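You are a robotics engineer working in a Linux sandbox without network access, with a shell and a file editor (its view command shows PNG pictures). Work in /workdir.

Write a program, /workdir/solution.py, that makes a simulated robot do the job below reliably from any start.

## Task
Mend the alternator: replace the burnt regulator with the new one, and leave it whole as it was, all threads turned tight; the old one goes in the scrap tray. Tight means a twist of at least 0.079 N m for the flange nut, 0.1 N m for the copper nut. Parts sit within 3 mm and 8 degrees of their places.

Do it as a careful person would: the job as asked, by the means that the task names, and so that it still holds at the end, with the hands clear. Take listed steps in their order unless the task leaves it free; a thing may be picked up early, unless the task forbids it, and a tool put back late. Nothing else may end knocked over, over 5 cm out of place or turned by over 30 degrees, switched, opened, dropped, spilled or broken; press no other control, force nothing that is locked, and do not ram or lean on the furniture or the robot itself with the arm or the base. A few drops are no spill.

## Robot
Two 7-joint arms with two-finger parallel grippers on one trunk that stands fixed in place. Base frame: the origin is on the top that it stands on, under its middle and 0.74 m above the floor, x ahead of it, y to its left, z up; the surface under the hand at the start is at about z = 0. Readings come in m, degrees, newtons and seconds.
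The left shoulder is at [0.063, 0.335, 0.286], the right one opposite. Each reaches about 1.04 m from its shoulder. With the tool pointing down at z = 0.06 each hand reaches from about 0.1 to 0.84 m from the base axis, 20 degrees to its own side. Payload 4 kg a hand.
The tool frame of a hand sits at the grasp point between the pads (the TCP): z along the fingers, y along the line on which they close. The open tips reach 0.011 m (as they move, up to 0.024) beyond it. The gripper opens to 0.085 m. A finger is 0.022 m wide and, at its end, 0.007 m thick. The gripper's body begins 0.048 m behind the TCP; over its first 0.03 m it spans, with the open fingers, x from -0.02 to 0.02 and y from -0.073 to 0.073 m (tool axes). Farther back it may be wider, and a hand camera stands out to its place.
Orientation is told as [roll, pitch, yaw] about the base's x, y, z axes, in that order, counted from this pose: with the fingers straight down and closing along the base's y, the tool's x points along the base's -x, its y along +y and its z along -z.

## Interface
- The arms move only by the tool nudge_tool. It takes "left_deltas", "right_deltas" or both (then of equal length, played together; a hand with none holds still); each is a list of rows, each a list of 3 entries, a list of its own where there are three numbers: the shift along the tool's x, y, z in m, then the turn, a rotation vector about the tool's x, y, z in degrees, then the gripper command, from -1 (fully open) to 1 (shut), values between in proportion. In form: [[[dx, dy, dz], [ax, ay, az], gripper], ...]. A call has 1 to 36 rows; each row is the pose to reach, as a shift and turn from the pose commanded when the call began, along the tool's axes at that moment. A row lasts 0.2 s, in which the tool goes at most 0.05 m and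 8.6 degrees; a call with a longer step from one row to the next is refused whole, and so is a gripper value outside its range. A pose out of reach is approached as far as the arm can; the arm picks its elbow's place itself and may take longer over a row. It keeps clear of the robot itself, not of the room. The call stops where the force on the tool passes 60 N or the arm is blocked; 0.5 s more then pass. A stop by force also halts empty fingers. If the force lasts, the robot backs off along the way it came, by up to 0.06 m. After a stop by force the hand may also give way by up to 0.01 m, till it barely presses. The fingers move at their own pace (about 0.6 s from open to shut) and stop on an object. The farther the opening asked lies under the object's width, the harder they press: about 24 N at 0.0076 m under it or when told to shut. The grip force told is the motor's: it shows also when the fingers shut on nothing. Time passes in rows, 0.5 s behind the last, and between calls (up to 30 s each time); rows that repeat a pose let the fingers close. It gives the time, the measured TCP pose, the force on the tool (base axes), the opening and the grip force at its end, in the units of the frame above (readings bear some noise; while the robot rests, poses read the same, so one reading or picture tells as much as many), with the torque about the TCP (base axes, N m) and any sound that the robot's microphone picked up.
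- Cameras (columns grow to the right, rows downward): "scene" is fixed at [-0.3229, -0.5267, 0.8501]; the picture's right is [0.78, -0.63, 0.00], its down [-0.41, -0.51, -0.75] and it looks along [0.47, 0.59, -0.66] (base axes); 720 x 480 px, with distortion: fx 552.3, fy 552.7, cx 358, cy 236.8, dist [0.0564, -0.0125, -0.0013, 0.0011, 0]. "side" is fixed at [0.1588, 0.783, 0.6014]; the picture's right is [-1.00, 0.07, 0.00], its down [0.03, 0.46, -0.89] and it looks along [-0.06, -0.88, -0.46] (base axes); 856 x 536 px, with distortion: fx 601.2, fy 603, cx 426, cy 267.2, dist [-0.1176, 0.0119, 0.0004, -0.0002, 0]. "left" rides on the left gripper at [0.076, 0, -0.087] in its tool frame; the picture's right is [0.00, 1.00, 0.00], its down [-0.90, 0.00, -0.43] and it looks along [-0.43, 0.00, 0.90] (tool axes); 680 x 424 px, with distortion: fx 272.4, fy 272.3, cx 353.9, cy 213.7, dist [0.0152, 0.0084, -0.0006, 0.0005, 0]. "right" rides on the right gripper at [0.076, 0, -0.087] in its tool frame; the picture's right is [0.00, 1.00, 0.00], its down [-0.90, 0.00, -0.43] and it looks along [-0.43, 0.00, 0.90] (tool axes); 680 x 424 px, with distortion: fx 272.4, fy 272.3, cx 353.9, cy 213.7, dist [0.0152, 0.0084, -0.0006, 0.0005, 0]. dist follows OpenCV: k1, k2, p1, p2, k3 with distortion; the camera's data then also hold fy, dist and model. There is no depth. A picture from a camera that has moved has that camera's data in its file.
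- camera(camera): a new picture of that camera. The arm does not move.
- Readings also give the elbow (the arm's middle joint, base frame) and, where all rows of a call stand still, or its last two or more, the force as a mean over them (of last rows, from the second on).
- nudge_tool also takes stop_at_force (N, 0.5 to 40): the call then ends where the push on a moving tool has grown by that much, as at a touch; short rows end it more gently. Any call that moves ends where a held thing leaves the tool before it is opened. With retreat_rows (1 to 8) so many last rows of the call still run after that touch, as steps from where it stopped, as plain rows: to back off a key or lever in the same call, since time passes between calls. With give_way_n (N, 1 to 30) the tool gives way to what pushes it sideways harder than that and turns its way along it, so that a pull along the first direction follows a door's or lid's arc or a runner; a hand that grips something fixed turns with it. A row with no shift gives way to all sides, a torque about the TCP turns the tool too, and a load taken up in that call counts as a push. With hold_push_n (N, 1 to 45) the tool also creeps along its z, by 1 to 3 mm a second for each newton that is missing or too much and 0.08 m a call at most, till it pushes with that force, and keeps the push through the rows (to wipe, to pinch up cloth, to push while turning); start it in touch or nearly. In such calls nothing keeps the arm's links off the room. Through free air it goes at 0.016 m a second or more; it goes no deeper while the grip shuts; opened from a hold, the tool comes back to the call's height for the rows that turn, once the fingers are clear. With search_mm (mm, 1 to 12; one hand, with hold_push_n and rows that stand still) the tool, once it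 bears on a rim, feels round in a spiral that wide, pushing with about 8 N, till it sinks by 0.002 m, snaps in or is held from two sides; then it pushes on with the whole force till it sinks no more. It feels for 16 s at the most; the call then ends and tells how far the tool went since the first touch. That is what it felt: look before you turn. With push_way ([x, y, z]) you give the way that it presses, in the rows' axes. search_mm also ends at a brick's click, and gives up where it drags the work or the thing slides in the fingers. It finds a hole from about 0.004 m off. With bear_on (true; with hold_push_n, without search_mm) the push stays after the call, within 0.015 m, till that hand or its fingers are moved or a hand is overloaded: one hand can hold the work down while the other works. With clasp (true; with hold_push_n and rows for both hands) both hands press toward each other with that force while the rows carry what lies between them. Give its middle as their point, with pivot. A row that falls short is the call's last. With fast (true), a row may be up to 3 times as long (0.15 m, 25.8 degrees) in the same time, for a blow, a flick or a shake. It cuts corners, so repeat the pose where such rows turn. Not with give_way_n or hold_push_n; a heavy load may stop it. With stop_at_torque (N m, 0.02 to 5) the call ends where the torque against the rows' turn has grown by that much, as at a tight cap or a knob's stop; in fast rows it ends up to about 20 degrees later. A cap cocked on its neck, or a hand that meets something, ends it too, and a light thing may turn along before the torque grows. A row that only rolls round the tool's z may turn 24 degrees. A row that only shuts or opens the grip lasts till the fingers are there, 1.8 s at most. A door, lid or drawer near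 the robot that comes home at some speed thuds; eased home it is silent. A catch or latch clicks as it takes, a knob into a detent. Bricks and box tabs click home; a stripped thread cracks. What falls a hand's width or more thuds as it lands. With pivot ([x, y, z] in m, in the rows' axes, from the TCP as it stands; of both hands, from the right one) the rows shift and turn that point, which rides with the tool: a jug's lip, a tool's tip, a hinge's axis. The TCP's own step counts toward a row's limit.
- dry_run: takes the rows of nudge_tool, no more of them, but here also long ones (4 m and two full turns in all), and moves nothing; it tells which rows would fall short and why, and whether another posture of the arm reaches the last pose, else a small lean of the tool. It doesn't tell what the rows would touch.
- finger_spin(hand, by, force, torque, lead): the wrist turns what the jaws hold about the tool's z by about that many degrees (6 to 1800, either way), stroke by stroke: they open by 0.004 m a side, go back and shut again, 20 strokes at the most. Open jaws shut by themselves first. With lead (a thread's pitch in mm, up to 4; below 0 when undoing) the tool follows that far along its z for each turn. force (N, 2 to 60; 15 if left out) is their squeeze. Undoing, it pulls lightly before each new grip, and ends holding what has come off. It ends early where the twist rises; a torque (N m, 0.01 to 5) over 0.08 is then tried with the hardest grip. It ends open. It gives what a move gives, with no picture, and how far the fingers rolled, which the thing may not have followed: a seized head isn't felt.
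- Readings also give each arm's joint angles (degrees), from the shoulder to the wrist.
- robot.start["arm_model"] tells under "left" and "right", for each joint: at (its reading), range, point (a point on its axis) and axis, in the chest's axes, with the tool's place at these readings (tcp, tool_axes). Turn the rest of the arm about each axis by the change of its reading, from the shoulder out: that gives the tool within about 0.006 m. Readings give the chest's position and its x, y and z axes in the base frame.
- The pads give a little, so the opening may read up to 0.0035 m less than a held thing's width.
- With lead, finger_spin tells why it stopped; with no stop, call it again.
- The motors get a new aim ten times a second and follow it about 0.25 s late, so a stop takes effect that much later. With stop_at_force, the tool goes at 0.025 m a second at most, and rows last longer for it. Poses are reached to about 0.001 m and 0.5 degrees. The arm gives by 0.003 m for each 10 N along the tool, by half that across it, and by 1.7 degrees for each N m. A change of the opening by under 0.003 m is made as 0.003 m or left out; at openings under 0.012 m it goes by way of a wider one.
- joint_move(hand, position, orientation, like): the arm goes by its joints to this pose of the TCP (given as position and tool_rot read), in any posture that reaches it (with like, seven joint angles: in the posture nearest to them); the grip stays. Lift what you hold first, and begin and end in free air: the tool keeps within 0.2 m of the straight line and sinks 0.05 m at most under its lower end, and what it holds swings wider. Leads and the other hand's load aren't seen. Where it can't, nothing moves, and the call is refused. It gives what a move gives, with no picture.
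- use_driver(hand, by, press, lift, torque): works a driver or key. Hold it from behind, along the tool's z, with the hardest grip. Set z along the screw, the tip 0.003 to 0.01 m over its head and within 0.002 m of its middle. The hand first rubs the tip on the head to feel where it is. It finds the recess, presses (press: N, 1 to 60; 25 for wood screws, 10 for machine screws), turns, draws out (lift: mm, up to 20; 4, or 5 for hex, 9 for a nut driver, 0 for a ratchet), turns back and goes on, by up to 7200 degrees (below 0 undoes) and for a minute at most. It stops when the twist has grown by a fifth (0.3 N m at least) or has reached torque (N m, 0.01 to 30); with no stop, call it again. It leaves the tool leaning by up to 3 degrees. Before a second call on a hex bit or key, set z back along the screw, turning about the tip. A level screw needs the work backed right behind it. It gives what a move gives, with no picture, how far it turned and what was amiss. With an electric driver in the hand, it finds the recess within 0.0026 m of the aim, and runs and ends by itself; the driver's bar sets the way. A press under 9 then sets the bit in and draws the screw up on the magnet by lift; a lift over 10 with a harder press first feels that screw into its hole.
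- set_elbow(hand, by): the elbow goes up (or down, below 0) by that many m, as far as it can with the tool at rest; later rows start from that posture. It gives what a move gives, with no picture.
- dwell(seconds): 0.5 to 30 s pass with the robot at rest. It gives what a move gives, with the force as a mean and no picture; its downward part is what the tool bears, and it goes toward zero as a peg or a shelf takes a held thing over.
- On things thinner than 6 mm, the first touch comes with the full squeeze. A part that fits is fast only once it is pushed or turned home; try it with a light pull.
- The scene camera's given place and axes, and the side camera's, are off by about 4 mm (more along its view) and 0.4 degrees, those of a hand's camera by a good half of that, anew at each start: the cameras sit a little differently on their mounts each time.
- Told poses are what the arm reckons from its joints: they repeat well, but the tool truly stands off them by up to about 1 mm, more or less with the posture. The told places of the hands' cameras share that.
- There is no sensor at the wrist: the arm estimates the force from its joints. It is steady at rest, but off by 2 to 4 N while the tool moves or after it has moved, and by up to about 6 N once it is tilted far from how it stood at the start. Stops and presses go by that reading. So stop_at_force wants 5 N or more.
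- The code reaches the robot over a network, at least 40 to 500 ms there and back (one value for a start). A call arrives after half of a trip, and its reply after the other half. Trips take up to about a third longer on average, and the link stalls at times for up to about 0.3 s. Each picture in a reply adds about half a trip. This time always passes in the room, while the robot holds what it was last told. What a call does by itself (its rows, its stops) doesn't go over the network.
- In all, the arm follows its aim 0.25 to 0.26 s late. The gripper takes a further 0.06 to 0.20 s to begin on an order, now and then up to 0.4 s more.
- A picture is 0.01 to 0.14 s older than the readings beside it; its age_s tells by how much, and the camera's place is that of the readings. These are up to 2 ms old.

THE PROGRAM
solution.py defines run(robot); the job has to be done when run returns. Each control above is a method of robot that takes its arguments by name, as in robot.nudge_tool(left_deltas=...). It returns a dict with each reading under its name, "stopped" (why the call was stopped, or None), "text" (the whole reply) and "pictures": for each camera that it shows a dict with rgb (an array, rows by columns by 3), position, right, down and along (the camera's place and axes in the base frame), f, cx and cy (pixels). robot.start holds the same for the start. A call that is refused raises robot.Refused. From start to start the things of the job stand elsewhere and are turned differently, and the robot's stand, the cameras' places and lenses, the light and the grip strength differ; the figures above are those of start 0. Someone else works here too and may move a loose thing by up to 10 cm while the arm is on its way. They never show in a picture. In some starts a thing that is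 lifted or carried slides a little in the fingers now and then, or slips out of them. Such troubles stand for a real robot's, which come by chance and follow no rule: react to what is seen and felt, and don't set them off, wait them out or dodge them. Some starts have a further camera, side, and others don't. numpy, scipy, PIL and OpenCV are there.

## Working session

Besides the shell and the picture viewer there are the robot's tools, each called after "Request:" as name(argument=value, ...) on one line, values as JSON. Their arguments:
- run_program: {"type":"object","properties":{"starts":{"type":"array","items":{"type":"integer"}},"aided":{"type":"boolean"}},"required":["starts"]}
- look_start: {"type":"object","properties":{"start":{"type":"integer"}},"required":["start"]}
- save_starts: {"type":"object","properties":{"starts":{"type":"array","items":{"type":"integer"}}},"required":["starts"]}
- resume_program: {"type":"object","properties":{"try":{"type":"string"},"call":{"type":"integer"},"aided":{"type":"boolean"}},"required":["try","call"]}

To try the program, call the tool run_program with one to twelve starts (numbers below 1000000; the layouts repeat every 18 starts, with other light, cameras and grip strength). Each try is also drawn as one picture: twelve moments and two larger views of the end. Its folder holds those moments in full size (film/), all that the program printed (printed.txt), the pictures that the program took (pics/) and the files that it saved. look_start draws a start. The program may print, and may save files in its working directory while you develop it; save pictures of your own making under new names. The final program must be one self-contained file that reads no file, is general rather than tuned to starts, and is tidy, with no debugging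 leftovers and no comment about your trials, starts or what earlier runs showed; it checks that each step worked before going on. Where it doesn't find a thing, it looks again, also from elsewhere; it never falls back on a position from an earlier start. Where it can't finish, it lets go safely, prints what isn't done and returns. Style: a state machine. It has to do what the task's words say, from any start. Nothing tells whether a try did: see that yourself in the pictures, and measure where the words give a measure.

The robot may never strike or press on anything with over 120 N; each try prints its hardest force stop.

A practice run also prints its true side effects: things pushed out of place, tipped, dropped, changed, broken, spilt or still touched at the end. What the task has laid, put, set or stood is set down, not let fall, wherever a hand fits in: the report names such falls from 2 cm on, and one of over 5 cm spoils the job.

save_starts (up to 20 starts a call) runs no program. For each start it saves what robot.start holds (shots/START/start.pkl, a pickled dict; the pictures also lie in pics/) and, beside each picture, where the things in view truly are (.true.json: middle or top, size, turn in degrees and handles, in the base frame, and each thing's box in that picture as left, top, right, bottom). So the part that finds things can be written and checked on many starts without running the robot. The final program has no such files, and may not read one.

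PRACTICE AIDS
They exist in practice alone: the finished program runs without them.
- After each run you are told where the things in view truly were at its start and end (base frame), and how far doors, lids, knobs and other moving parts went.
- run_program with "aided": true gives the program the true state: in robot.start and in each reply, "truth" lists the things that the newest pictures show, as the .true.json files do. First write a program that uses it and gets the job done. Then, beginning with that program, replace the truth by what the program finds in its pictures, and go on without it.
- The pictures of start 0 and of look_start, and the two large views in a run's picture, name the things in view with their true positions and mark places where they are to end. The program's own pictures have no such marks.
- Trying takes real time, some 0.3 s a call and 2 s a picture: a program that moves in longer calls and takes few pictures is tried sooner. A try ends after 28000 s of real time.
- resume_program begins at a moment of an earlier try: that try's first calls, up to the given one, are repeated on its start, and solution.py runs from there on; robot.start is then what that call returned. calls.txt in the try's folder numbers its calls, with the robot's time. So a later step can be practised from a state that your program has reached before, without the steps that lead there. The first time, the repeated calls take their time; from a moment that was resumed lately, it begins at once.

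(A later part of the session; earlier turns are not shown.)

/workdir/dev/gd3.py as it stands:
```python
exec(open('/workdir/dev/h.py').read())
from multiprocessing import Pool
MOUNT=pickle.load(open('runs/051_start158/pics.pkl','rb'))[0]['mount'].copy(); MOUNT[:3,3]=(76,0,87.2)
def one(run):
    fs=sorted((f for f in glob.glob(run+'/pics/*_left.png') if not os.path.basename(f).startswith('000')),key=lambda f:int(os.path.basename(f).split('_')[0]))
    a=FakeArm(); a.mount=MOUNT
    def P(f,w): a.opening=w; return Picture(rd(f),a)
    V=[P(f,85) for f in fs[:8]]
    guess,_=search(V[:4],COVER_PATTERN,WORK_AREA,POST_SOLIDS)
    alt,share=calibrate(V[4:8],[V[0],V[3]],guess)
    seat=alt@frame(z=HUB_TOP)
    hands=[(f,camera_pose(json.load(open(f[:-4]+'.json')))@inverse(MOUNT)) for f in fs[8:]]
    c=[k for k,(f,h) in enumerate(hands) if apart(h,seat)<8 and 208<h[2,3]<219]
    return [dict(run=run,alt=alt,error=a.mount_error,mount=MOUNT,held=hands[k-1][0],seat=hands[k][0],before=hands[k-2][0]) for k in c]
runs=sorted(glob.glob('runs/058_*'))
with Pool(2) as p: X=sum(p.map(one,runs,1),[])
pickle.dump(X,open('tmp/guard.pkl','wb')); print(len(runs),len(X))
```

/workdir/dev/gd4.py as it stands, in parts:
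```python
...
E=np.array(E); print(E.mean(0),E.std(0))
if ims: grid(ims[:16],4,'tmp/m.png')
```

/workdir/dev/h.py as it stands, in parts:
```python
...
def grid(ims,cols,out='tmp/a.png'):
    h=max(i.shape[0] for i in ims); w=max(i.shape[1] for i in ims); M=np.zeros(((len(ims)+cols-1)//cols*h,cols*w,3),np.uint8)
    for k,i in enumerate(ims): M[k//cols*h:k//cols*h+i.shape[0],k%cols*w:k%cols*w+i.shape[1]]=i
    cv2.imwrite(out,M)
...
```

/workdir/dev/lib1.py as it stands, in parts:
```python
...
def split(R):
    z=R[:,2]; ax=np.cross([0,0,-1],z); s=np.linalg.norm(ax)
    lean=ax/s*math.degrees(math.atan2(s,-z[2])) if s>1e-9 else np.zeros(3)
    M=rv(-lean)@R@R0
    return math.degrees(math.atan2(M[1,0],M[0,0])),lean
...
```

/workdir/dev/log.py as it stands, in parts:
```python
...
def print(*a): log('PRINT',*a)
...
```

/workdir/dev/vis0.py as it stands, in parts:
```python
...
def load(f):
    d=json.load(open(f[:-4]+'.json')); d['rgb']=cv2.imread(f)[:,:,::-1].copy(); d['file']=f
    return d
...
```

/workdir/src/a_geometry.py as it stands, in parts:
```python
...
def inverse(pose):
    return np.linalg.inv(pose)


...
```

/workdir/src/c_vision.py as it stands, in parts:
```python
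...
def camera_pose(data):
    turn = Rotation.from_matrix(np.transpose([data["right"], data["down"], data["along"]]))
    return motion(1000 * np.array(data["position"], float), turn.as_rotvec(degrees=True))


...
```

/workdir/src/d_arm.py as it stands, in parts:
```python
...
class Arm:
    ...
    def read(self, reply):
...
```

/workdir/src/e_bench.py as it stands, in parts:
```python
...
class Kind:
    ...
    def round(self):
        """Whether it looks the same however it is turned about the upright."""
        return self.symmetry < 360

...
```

View /workdir/runs/058_start188/film.png

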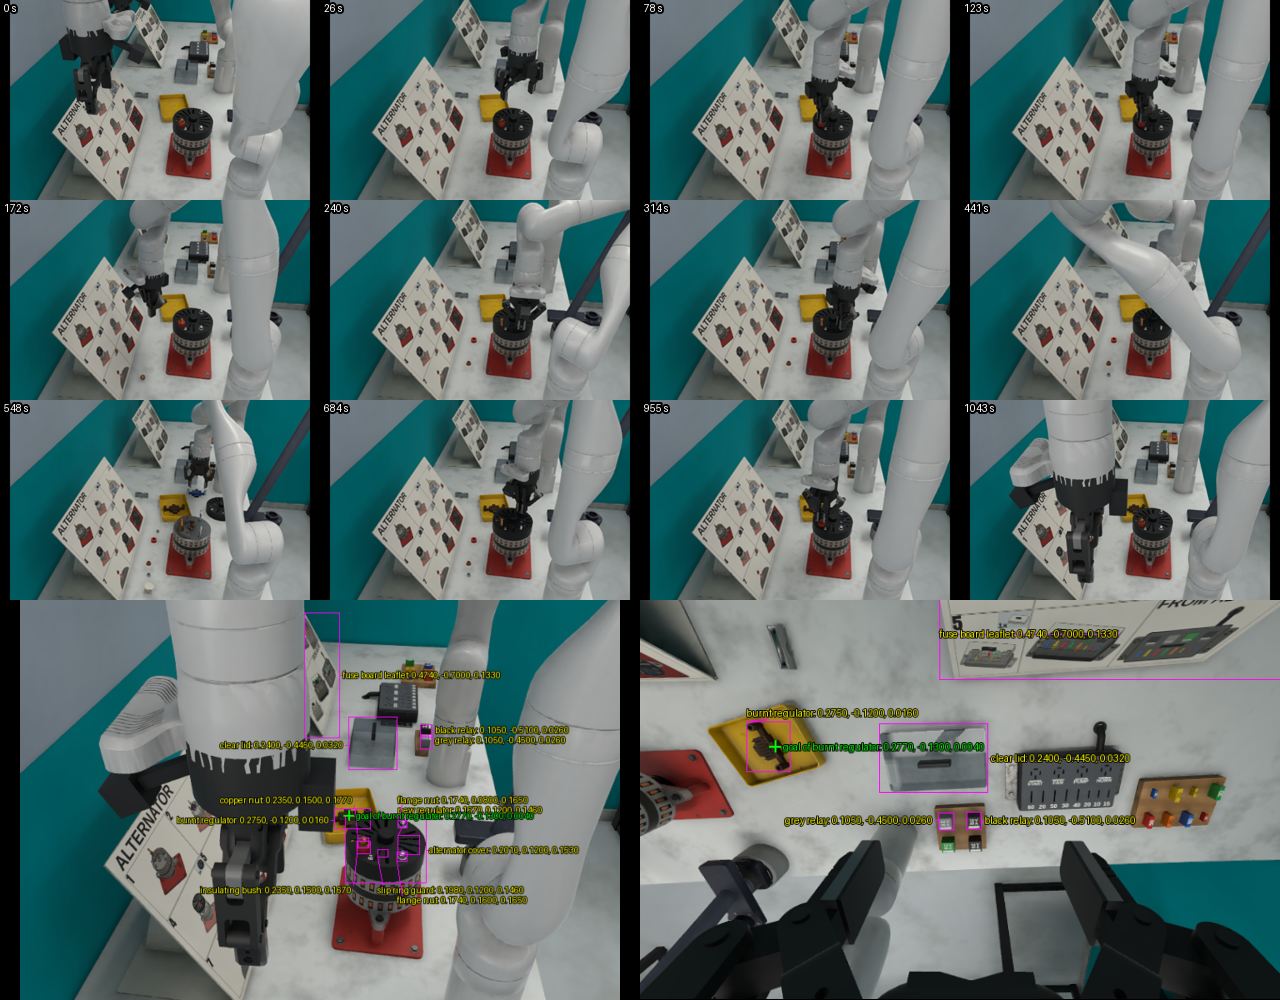

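View /workdir/runs/058_start189/film.png

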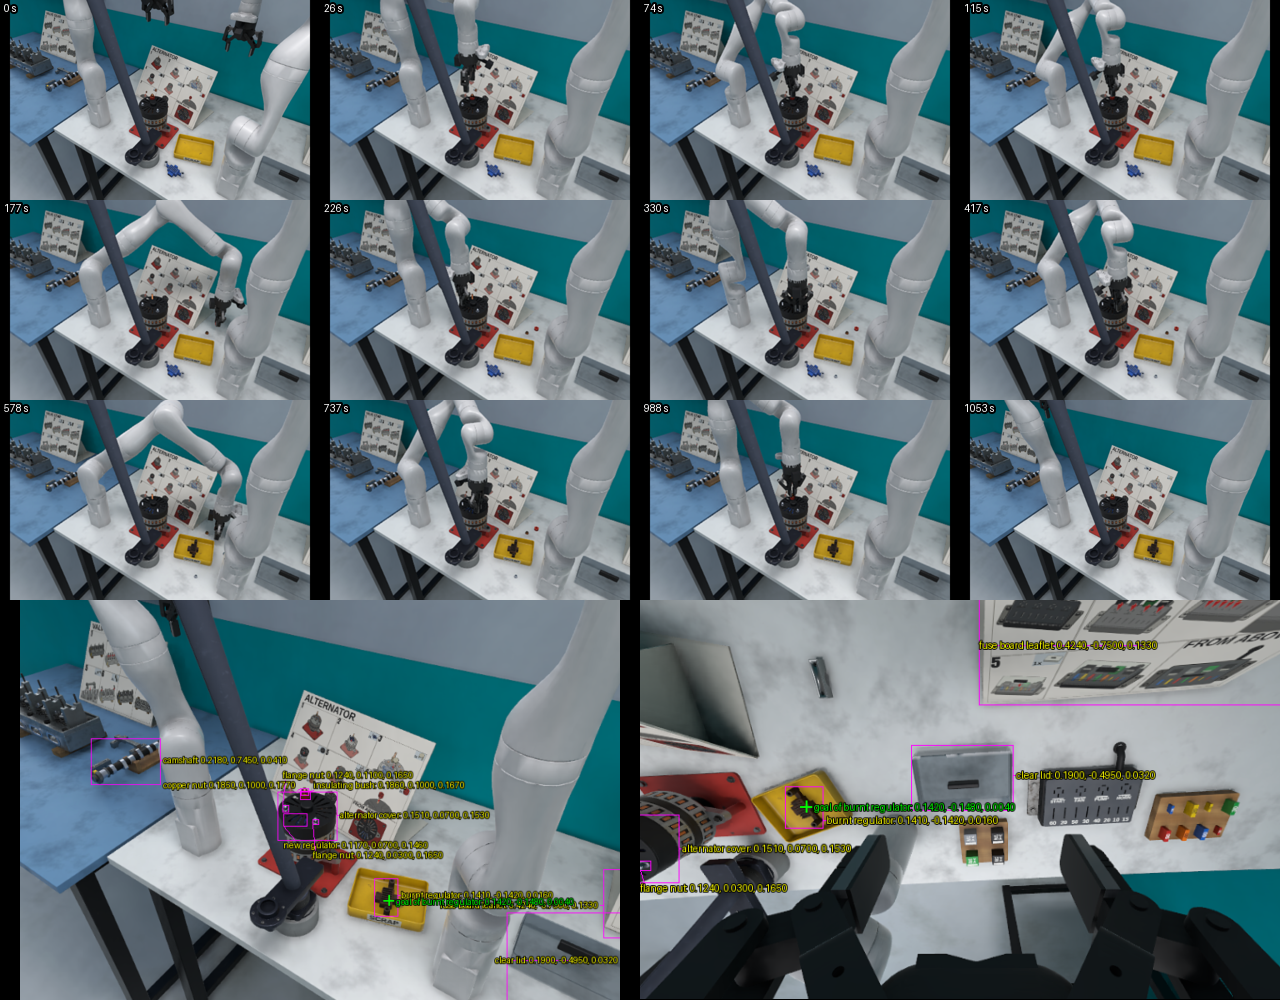

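```bash
cd /workdir && sed -i "s#    def P(f,w): a.opening=w; return Picture(rd(f),a)#    def P(f,w): a.opening=w; a.pose=camera_pose(rd(f))@inverse(a.mount); return Picture(rd(f),a)#" dev/gd3.py dev/gd4.py && OMP_NUM_THREADS=1 python3 dev/gd3.py && python3 dev/gd4.py | sed 's/yaw.*| flat/flat/'
python3 - <<'E'
exec(open('/workdir/dev/h.py').read())
M=pickle.load(open('runs/051_start158/pics.pkl','rb'))[0]['mount'].copy(); M[:3,3]=(76,0,87.2)
for run in ('188','189'):
    fs=sorted((f for f in glob.glob('runs/058_start%s/pics/*_left.png'%run) if not os.path.basename(f).startswith('000')),key=lambda f:int(os.path.basename(f).split('_')[0]))[8:]
    print(run,[(os.path.basename(f)[:3],*(camera_pose(json.load(open(f[:-4]+'.json')))@inverse(M))[:3,3].round().astype(int).tolist()) for f in fs])
E
```

```text
12 12
058_start179 flat 1.44 [ 0.3 -0.6] -0.7 reg [ 0.4 -0.6]
058_start180 flat 1.37 [0.8 0.1] -0.5 reg [-0.3  0.2]
058_start181 flat 1.53 [-0.3  0.1] 0.1 reg [ 0.1 -0.1]
058_start182 flat 1.44 [-0.3  0.3] 0.1 reg [0.2 0.2]
058_start183 flat 1.59 [-0.3 -0. ] 0.0 reg [0.2 0.5]
058_start184 flat 1.59 [0.4 0.2] -0.2 reg [0.2 0. ]
058_start185 flat 1.50 [ 0.7 -0.6] -0.3 reg [ 0.2 -0.4]
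058_start186 flat 1.31 [0.8 0.5] -0.6 reg [ 0.3 -0.1]
058_start187 flat 1.57 [ 0.3 -0.3] -0.4 reg [ 0.1 -0.6]
058_start188 flat 1.40 [ 0.6 -0.4] -0.1 reg [0.4 0. ]
058_start189 flat 1.50 [ 0.8 -1.4] -2.2 reg [ 0.4 -0.9]
058_start190 flat 1.35 [-0.3 -0.7] 0.4 reg [-0.2 -0.4]
[ 0.65  0.14  0.51  0.29 -0.23  0.16 -0.17] [0.57 0.52 0.67 0.45 0.5  0.2  0.38]
188 [('081', 279, 168, 220), ('084', 195, 156, 220), ('088', 312, 79, 220), ('091', 370, 183, 220), ('094', 246, 251, 220), ('098', 322, 250, 71), ('101', 343, 244, 71), ('115', 336, 185, 72), ('128', 336, 73, 70), ('169', 328, 233, 71), ('209', 328, 22, 71), ('221', 76, -147, 102), ('233', 322, 289, 80), ('243', 153, 122, 204), ('252', 252, -72, 200), ('258', 272, -105, 73), ('261', 145, -49, 74), ('272', 212, -262, 74), ('276', 183, -247, 70), ('284', 154, 121, 204), ('290', 154, 121, 204), ('293', 321, 288, 80), ('302', 201, 122, 197), ('308', 202, 121, 213), ('311', 76, -146, 101), ('319', 201, 122, 249), ('326', 200, 122, 229), ('329', 329, 21, 71), ('337', 174, 81, 206), ('370', 328, 233, 71), ('378', 174, 161, 207), ('411', 336, 73, 71), ('419', 235, 151, 219), ('425', 235, 151, 233), ('428', 336, 185, 71), ('436', 235, 150, 219), ('470', 248, -65, 200)]
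189 [('080', 273, -151, 70), ('093', 321, -180, 70), ('138', 33, -208, 71), ('178', 273, -200, 71), ('190', 261, -304, 101), ('202', 382, -194, 79), ('210', 132, -86, 200), ('217', 137, -129, 73), ('220', -11, -119, 70), ('228', 106, 70, 205), ('235', 104, 70, 204), ('238', 381, -194, 79), ('246', 153, 70, 196), ('252', 153, 69, 212), ('256', 260, -304, 101), ('264', 151, 70, 249), ('270', 151, 70, 231), ('273', 273, -200, 71), ('283', 248, -139, 220), ('286', 183, -67, 220), ('289', 187, -207, 220), ('292', 316, -212, 220), ('295', 309, -73, 221), ('298', 195, -243, 71), ('302', 184, -278, 71), ('306', 235, -273, 121), ('309', 200, -263, 72), ('317', 123, 30, 206), ('349', 33, -208, 71), ('358', 124, 110, 206), ('390', 321, -179, 71), ('398', 184, 100, 219), ('404', 186, 100, 230), ('407', 273, -151, 71), ('416', 186, 101, 219), ('448', 131, -83, 200)]
```

```bash
cd /workdir && python3 - <<'E'
exec(open('/workdir/dev/h.py').read())
ims=[]
for run,ns in (('188',('081','098','243','258')),('189',('273','283','298','309'))):
    for n in ns:
        im=cv2.imread('runs/058_start%s/pics/%s_left.png'%(run,n)); im=cv2.resize(im,None,fx=.8,fy=.8,interpolation=cv2.INTER_AREA); cv2.putText(im,run+' '+n,(3,14),0,.5,(0,255,255)); ims.append(im)
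grid(ims,2,'tmp/m.png')
E
```

```text
(no output)
```

View /workdir/tmp/m.png

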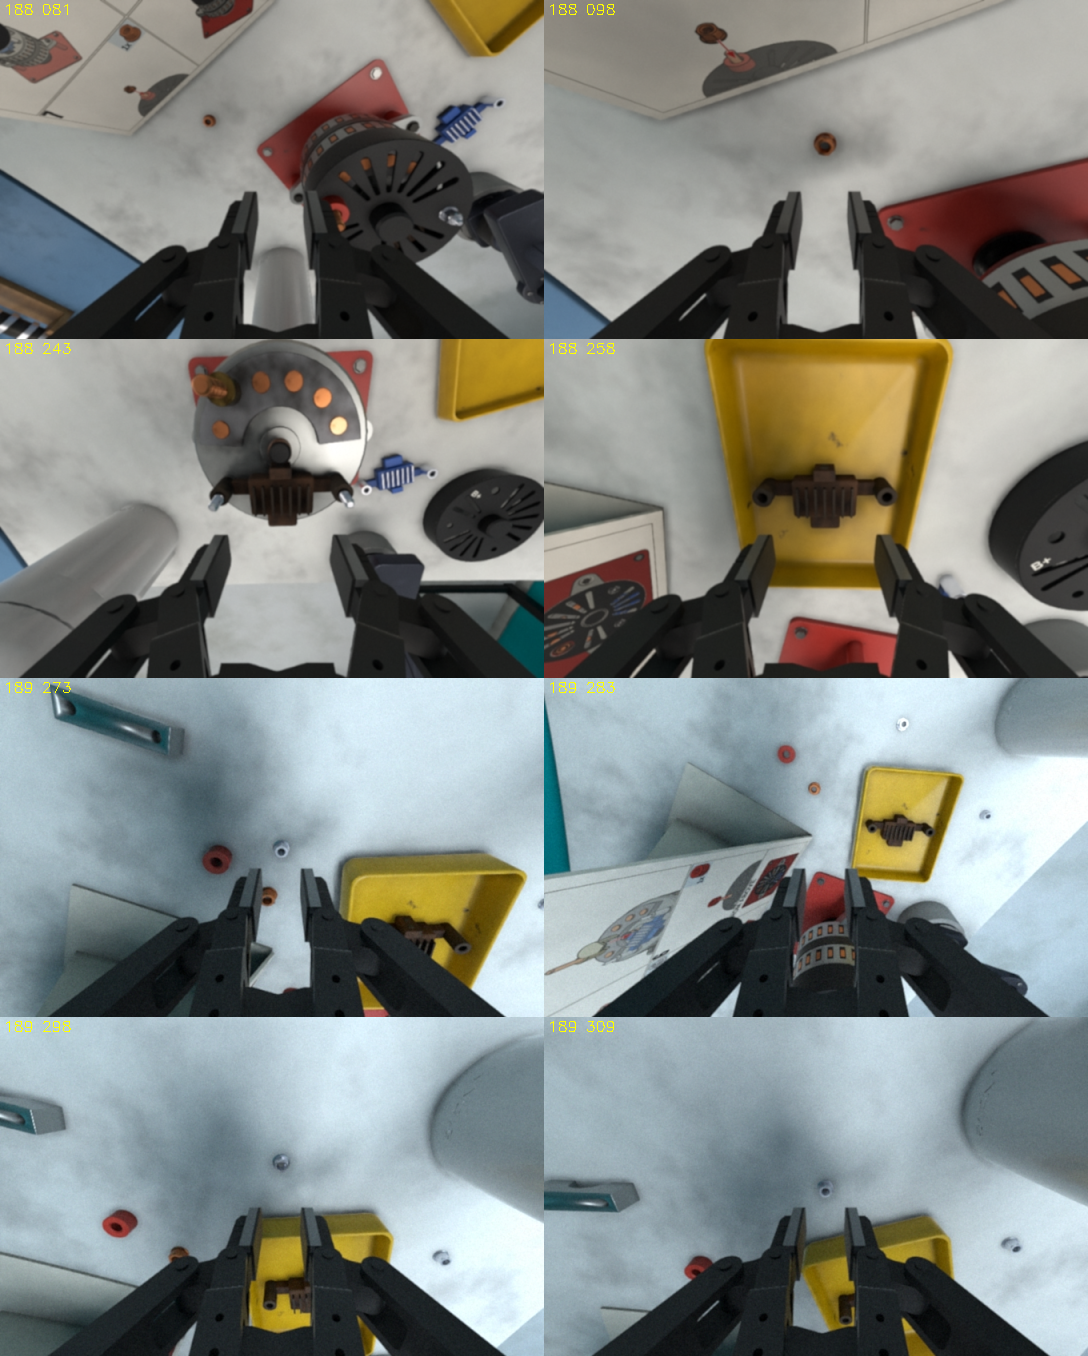

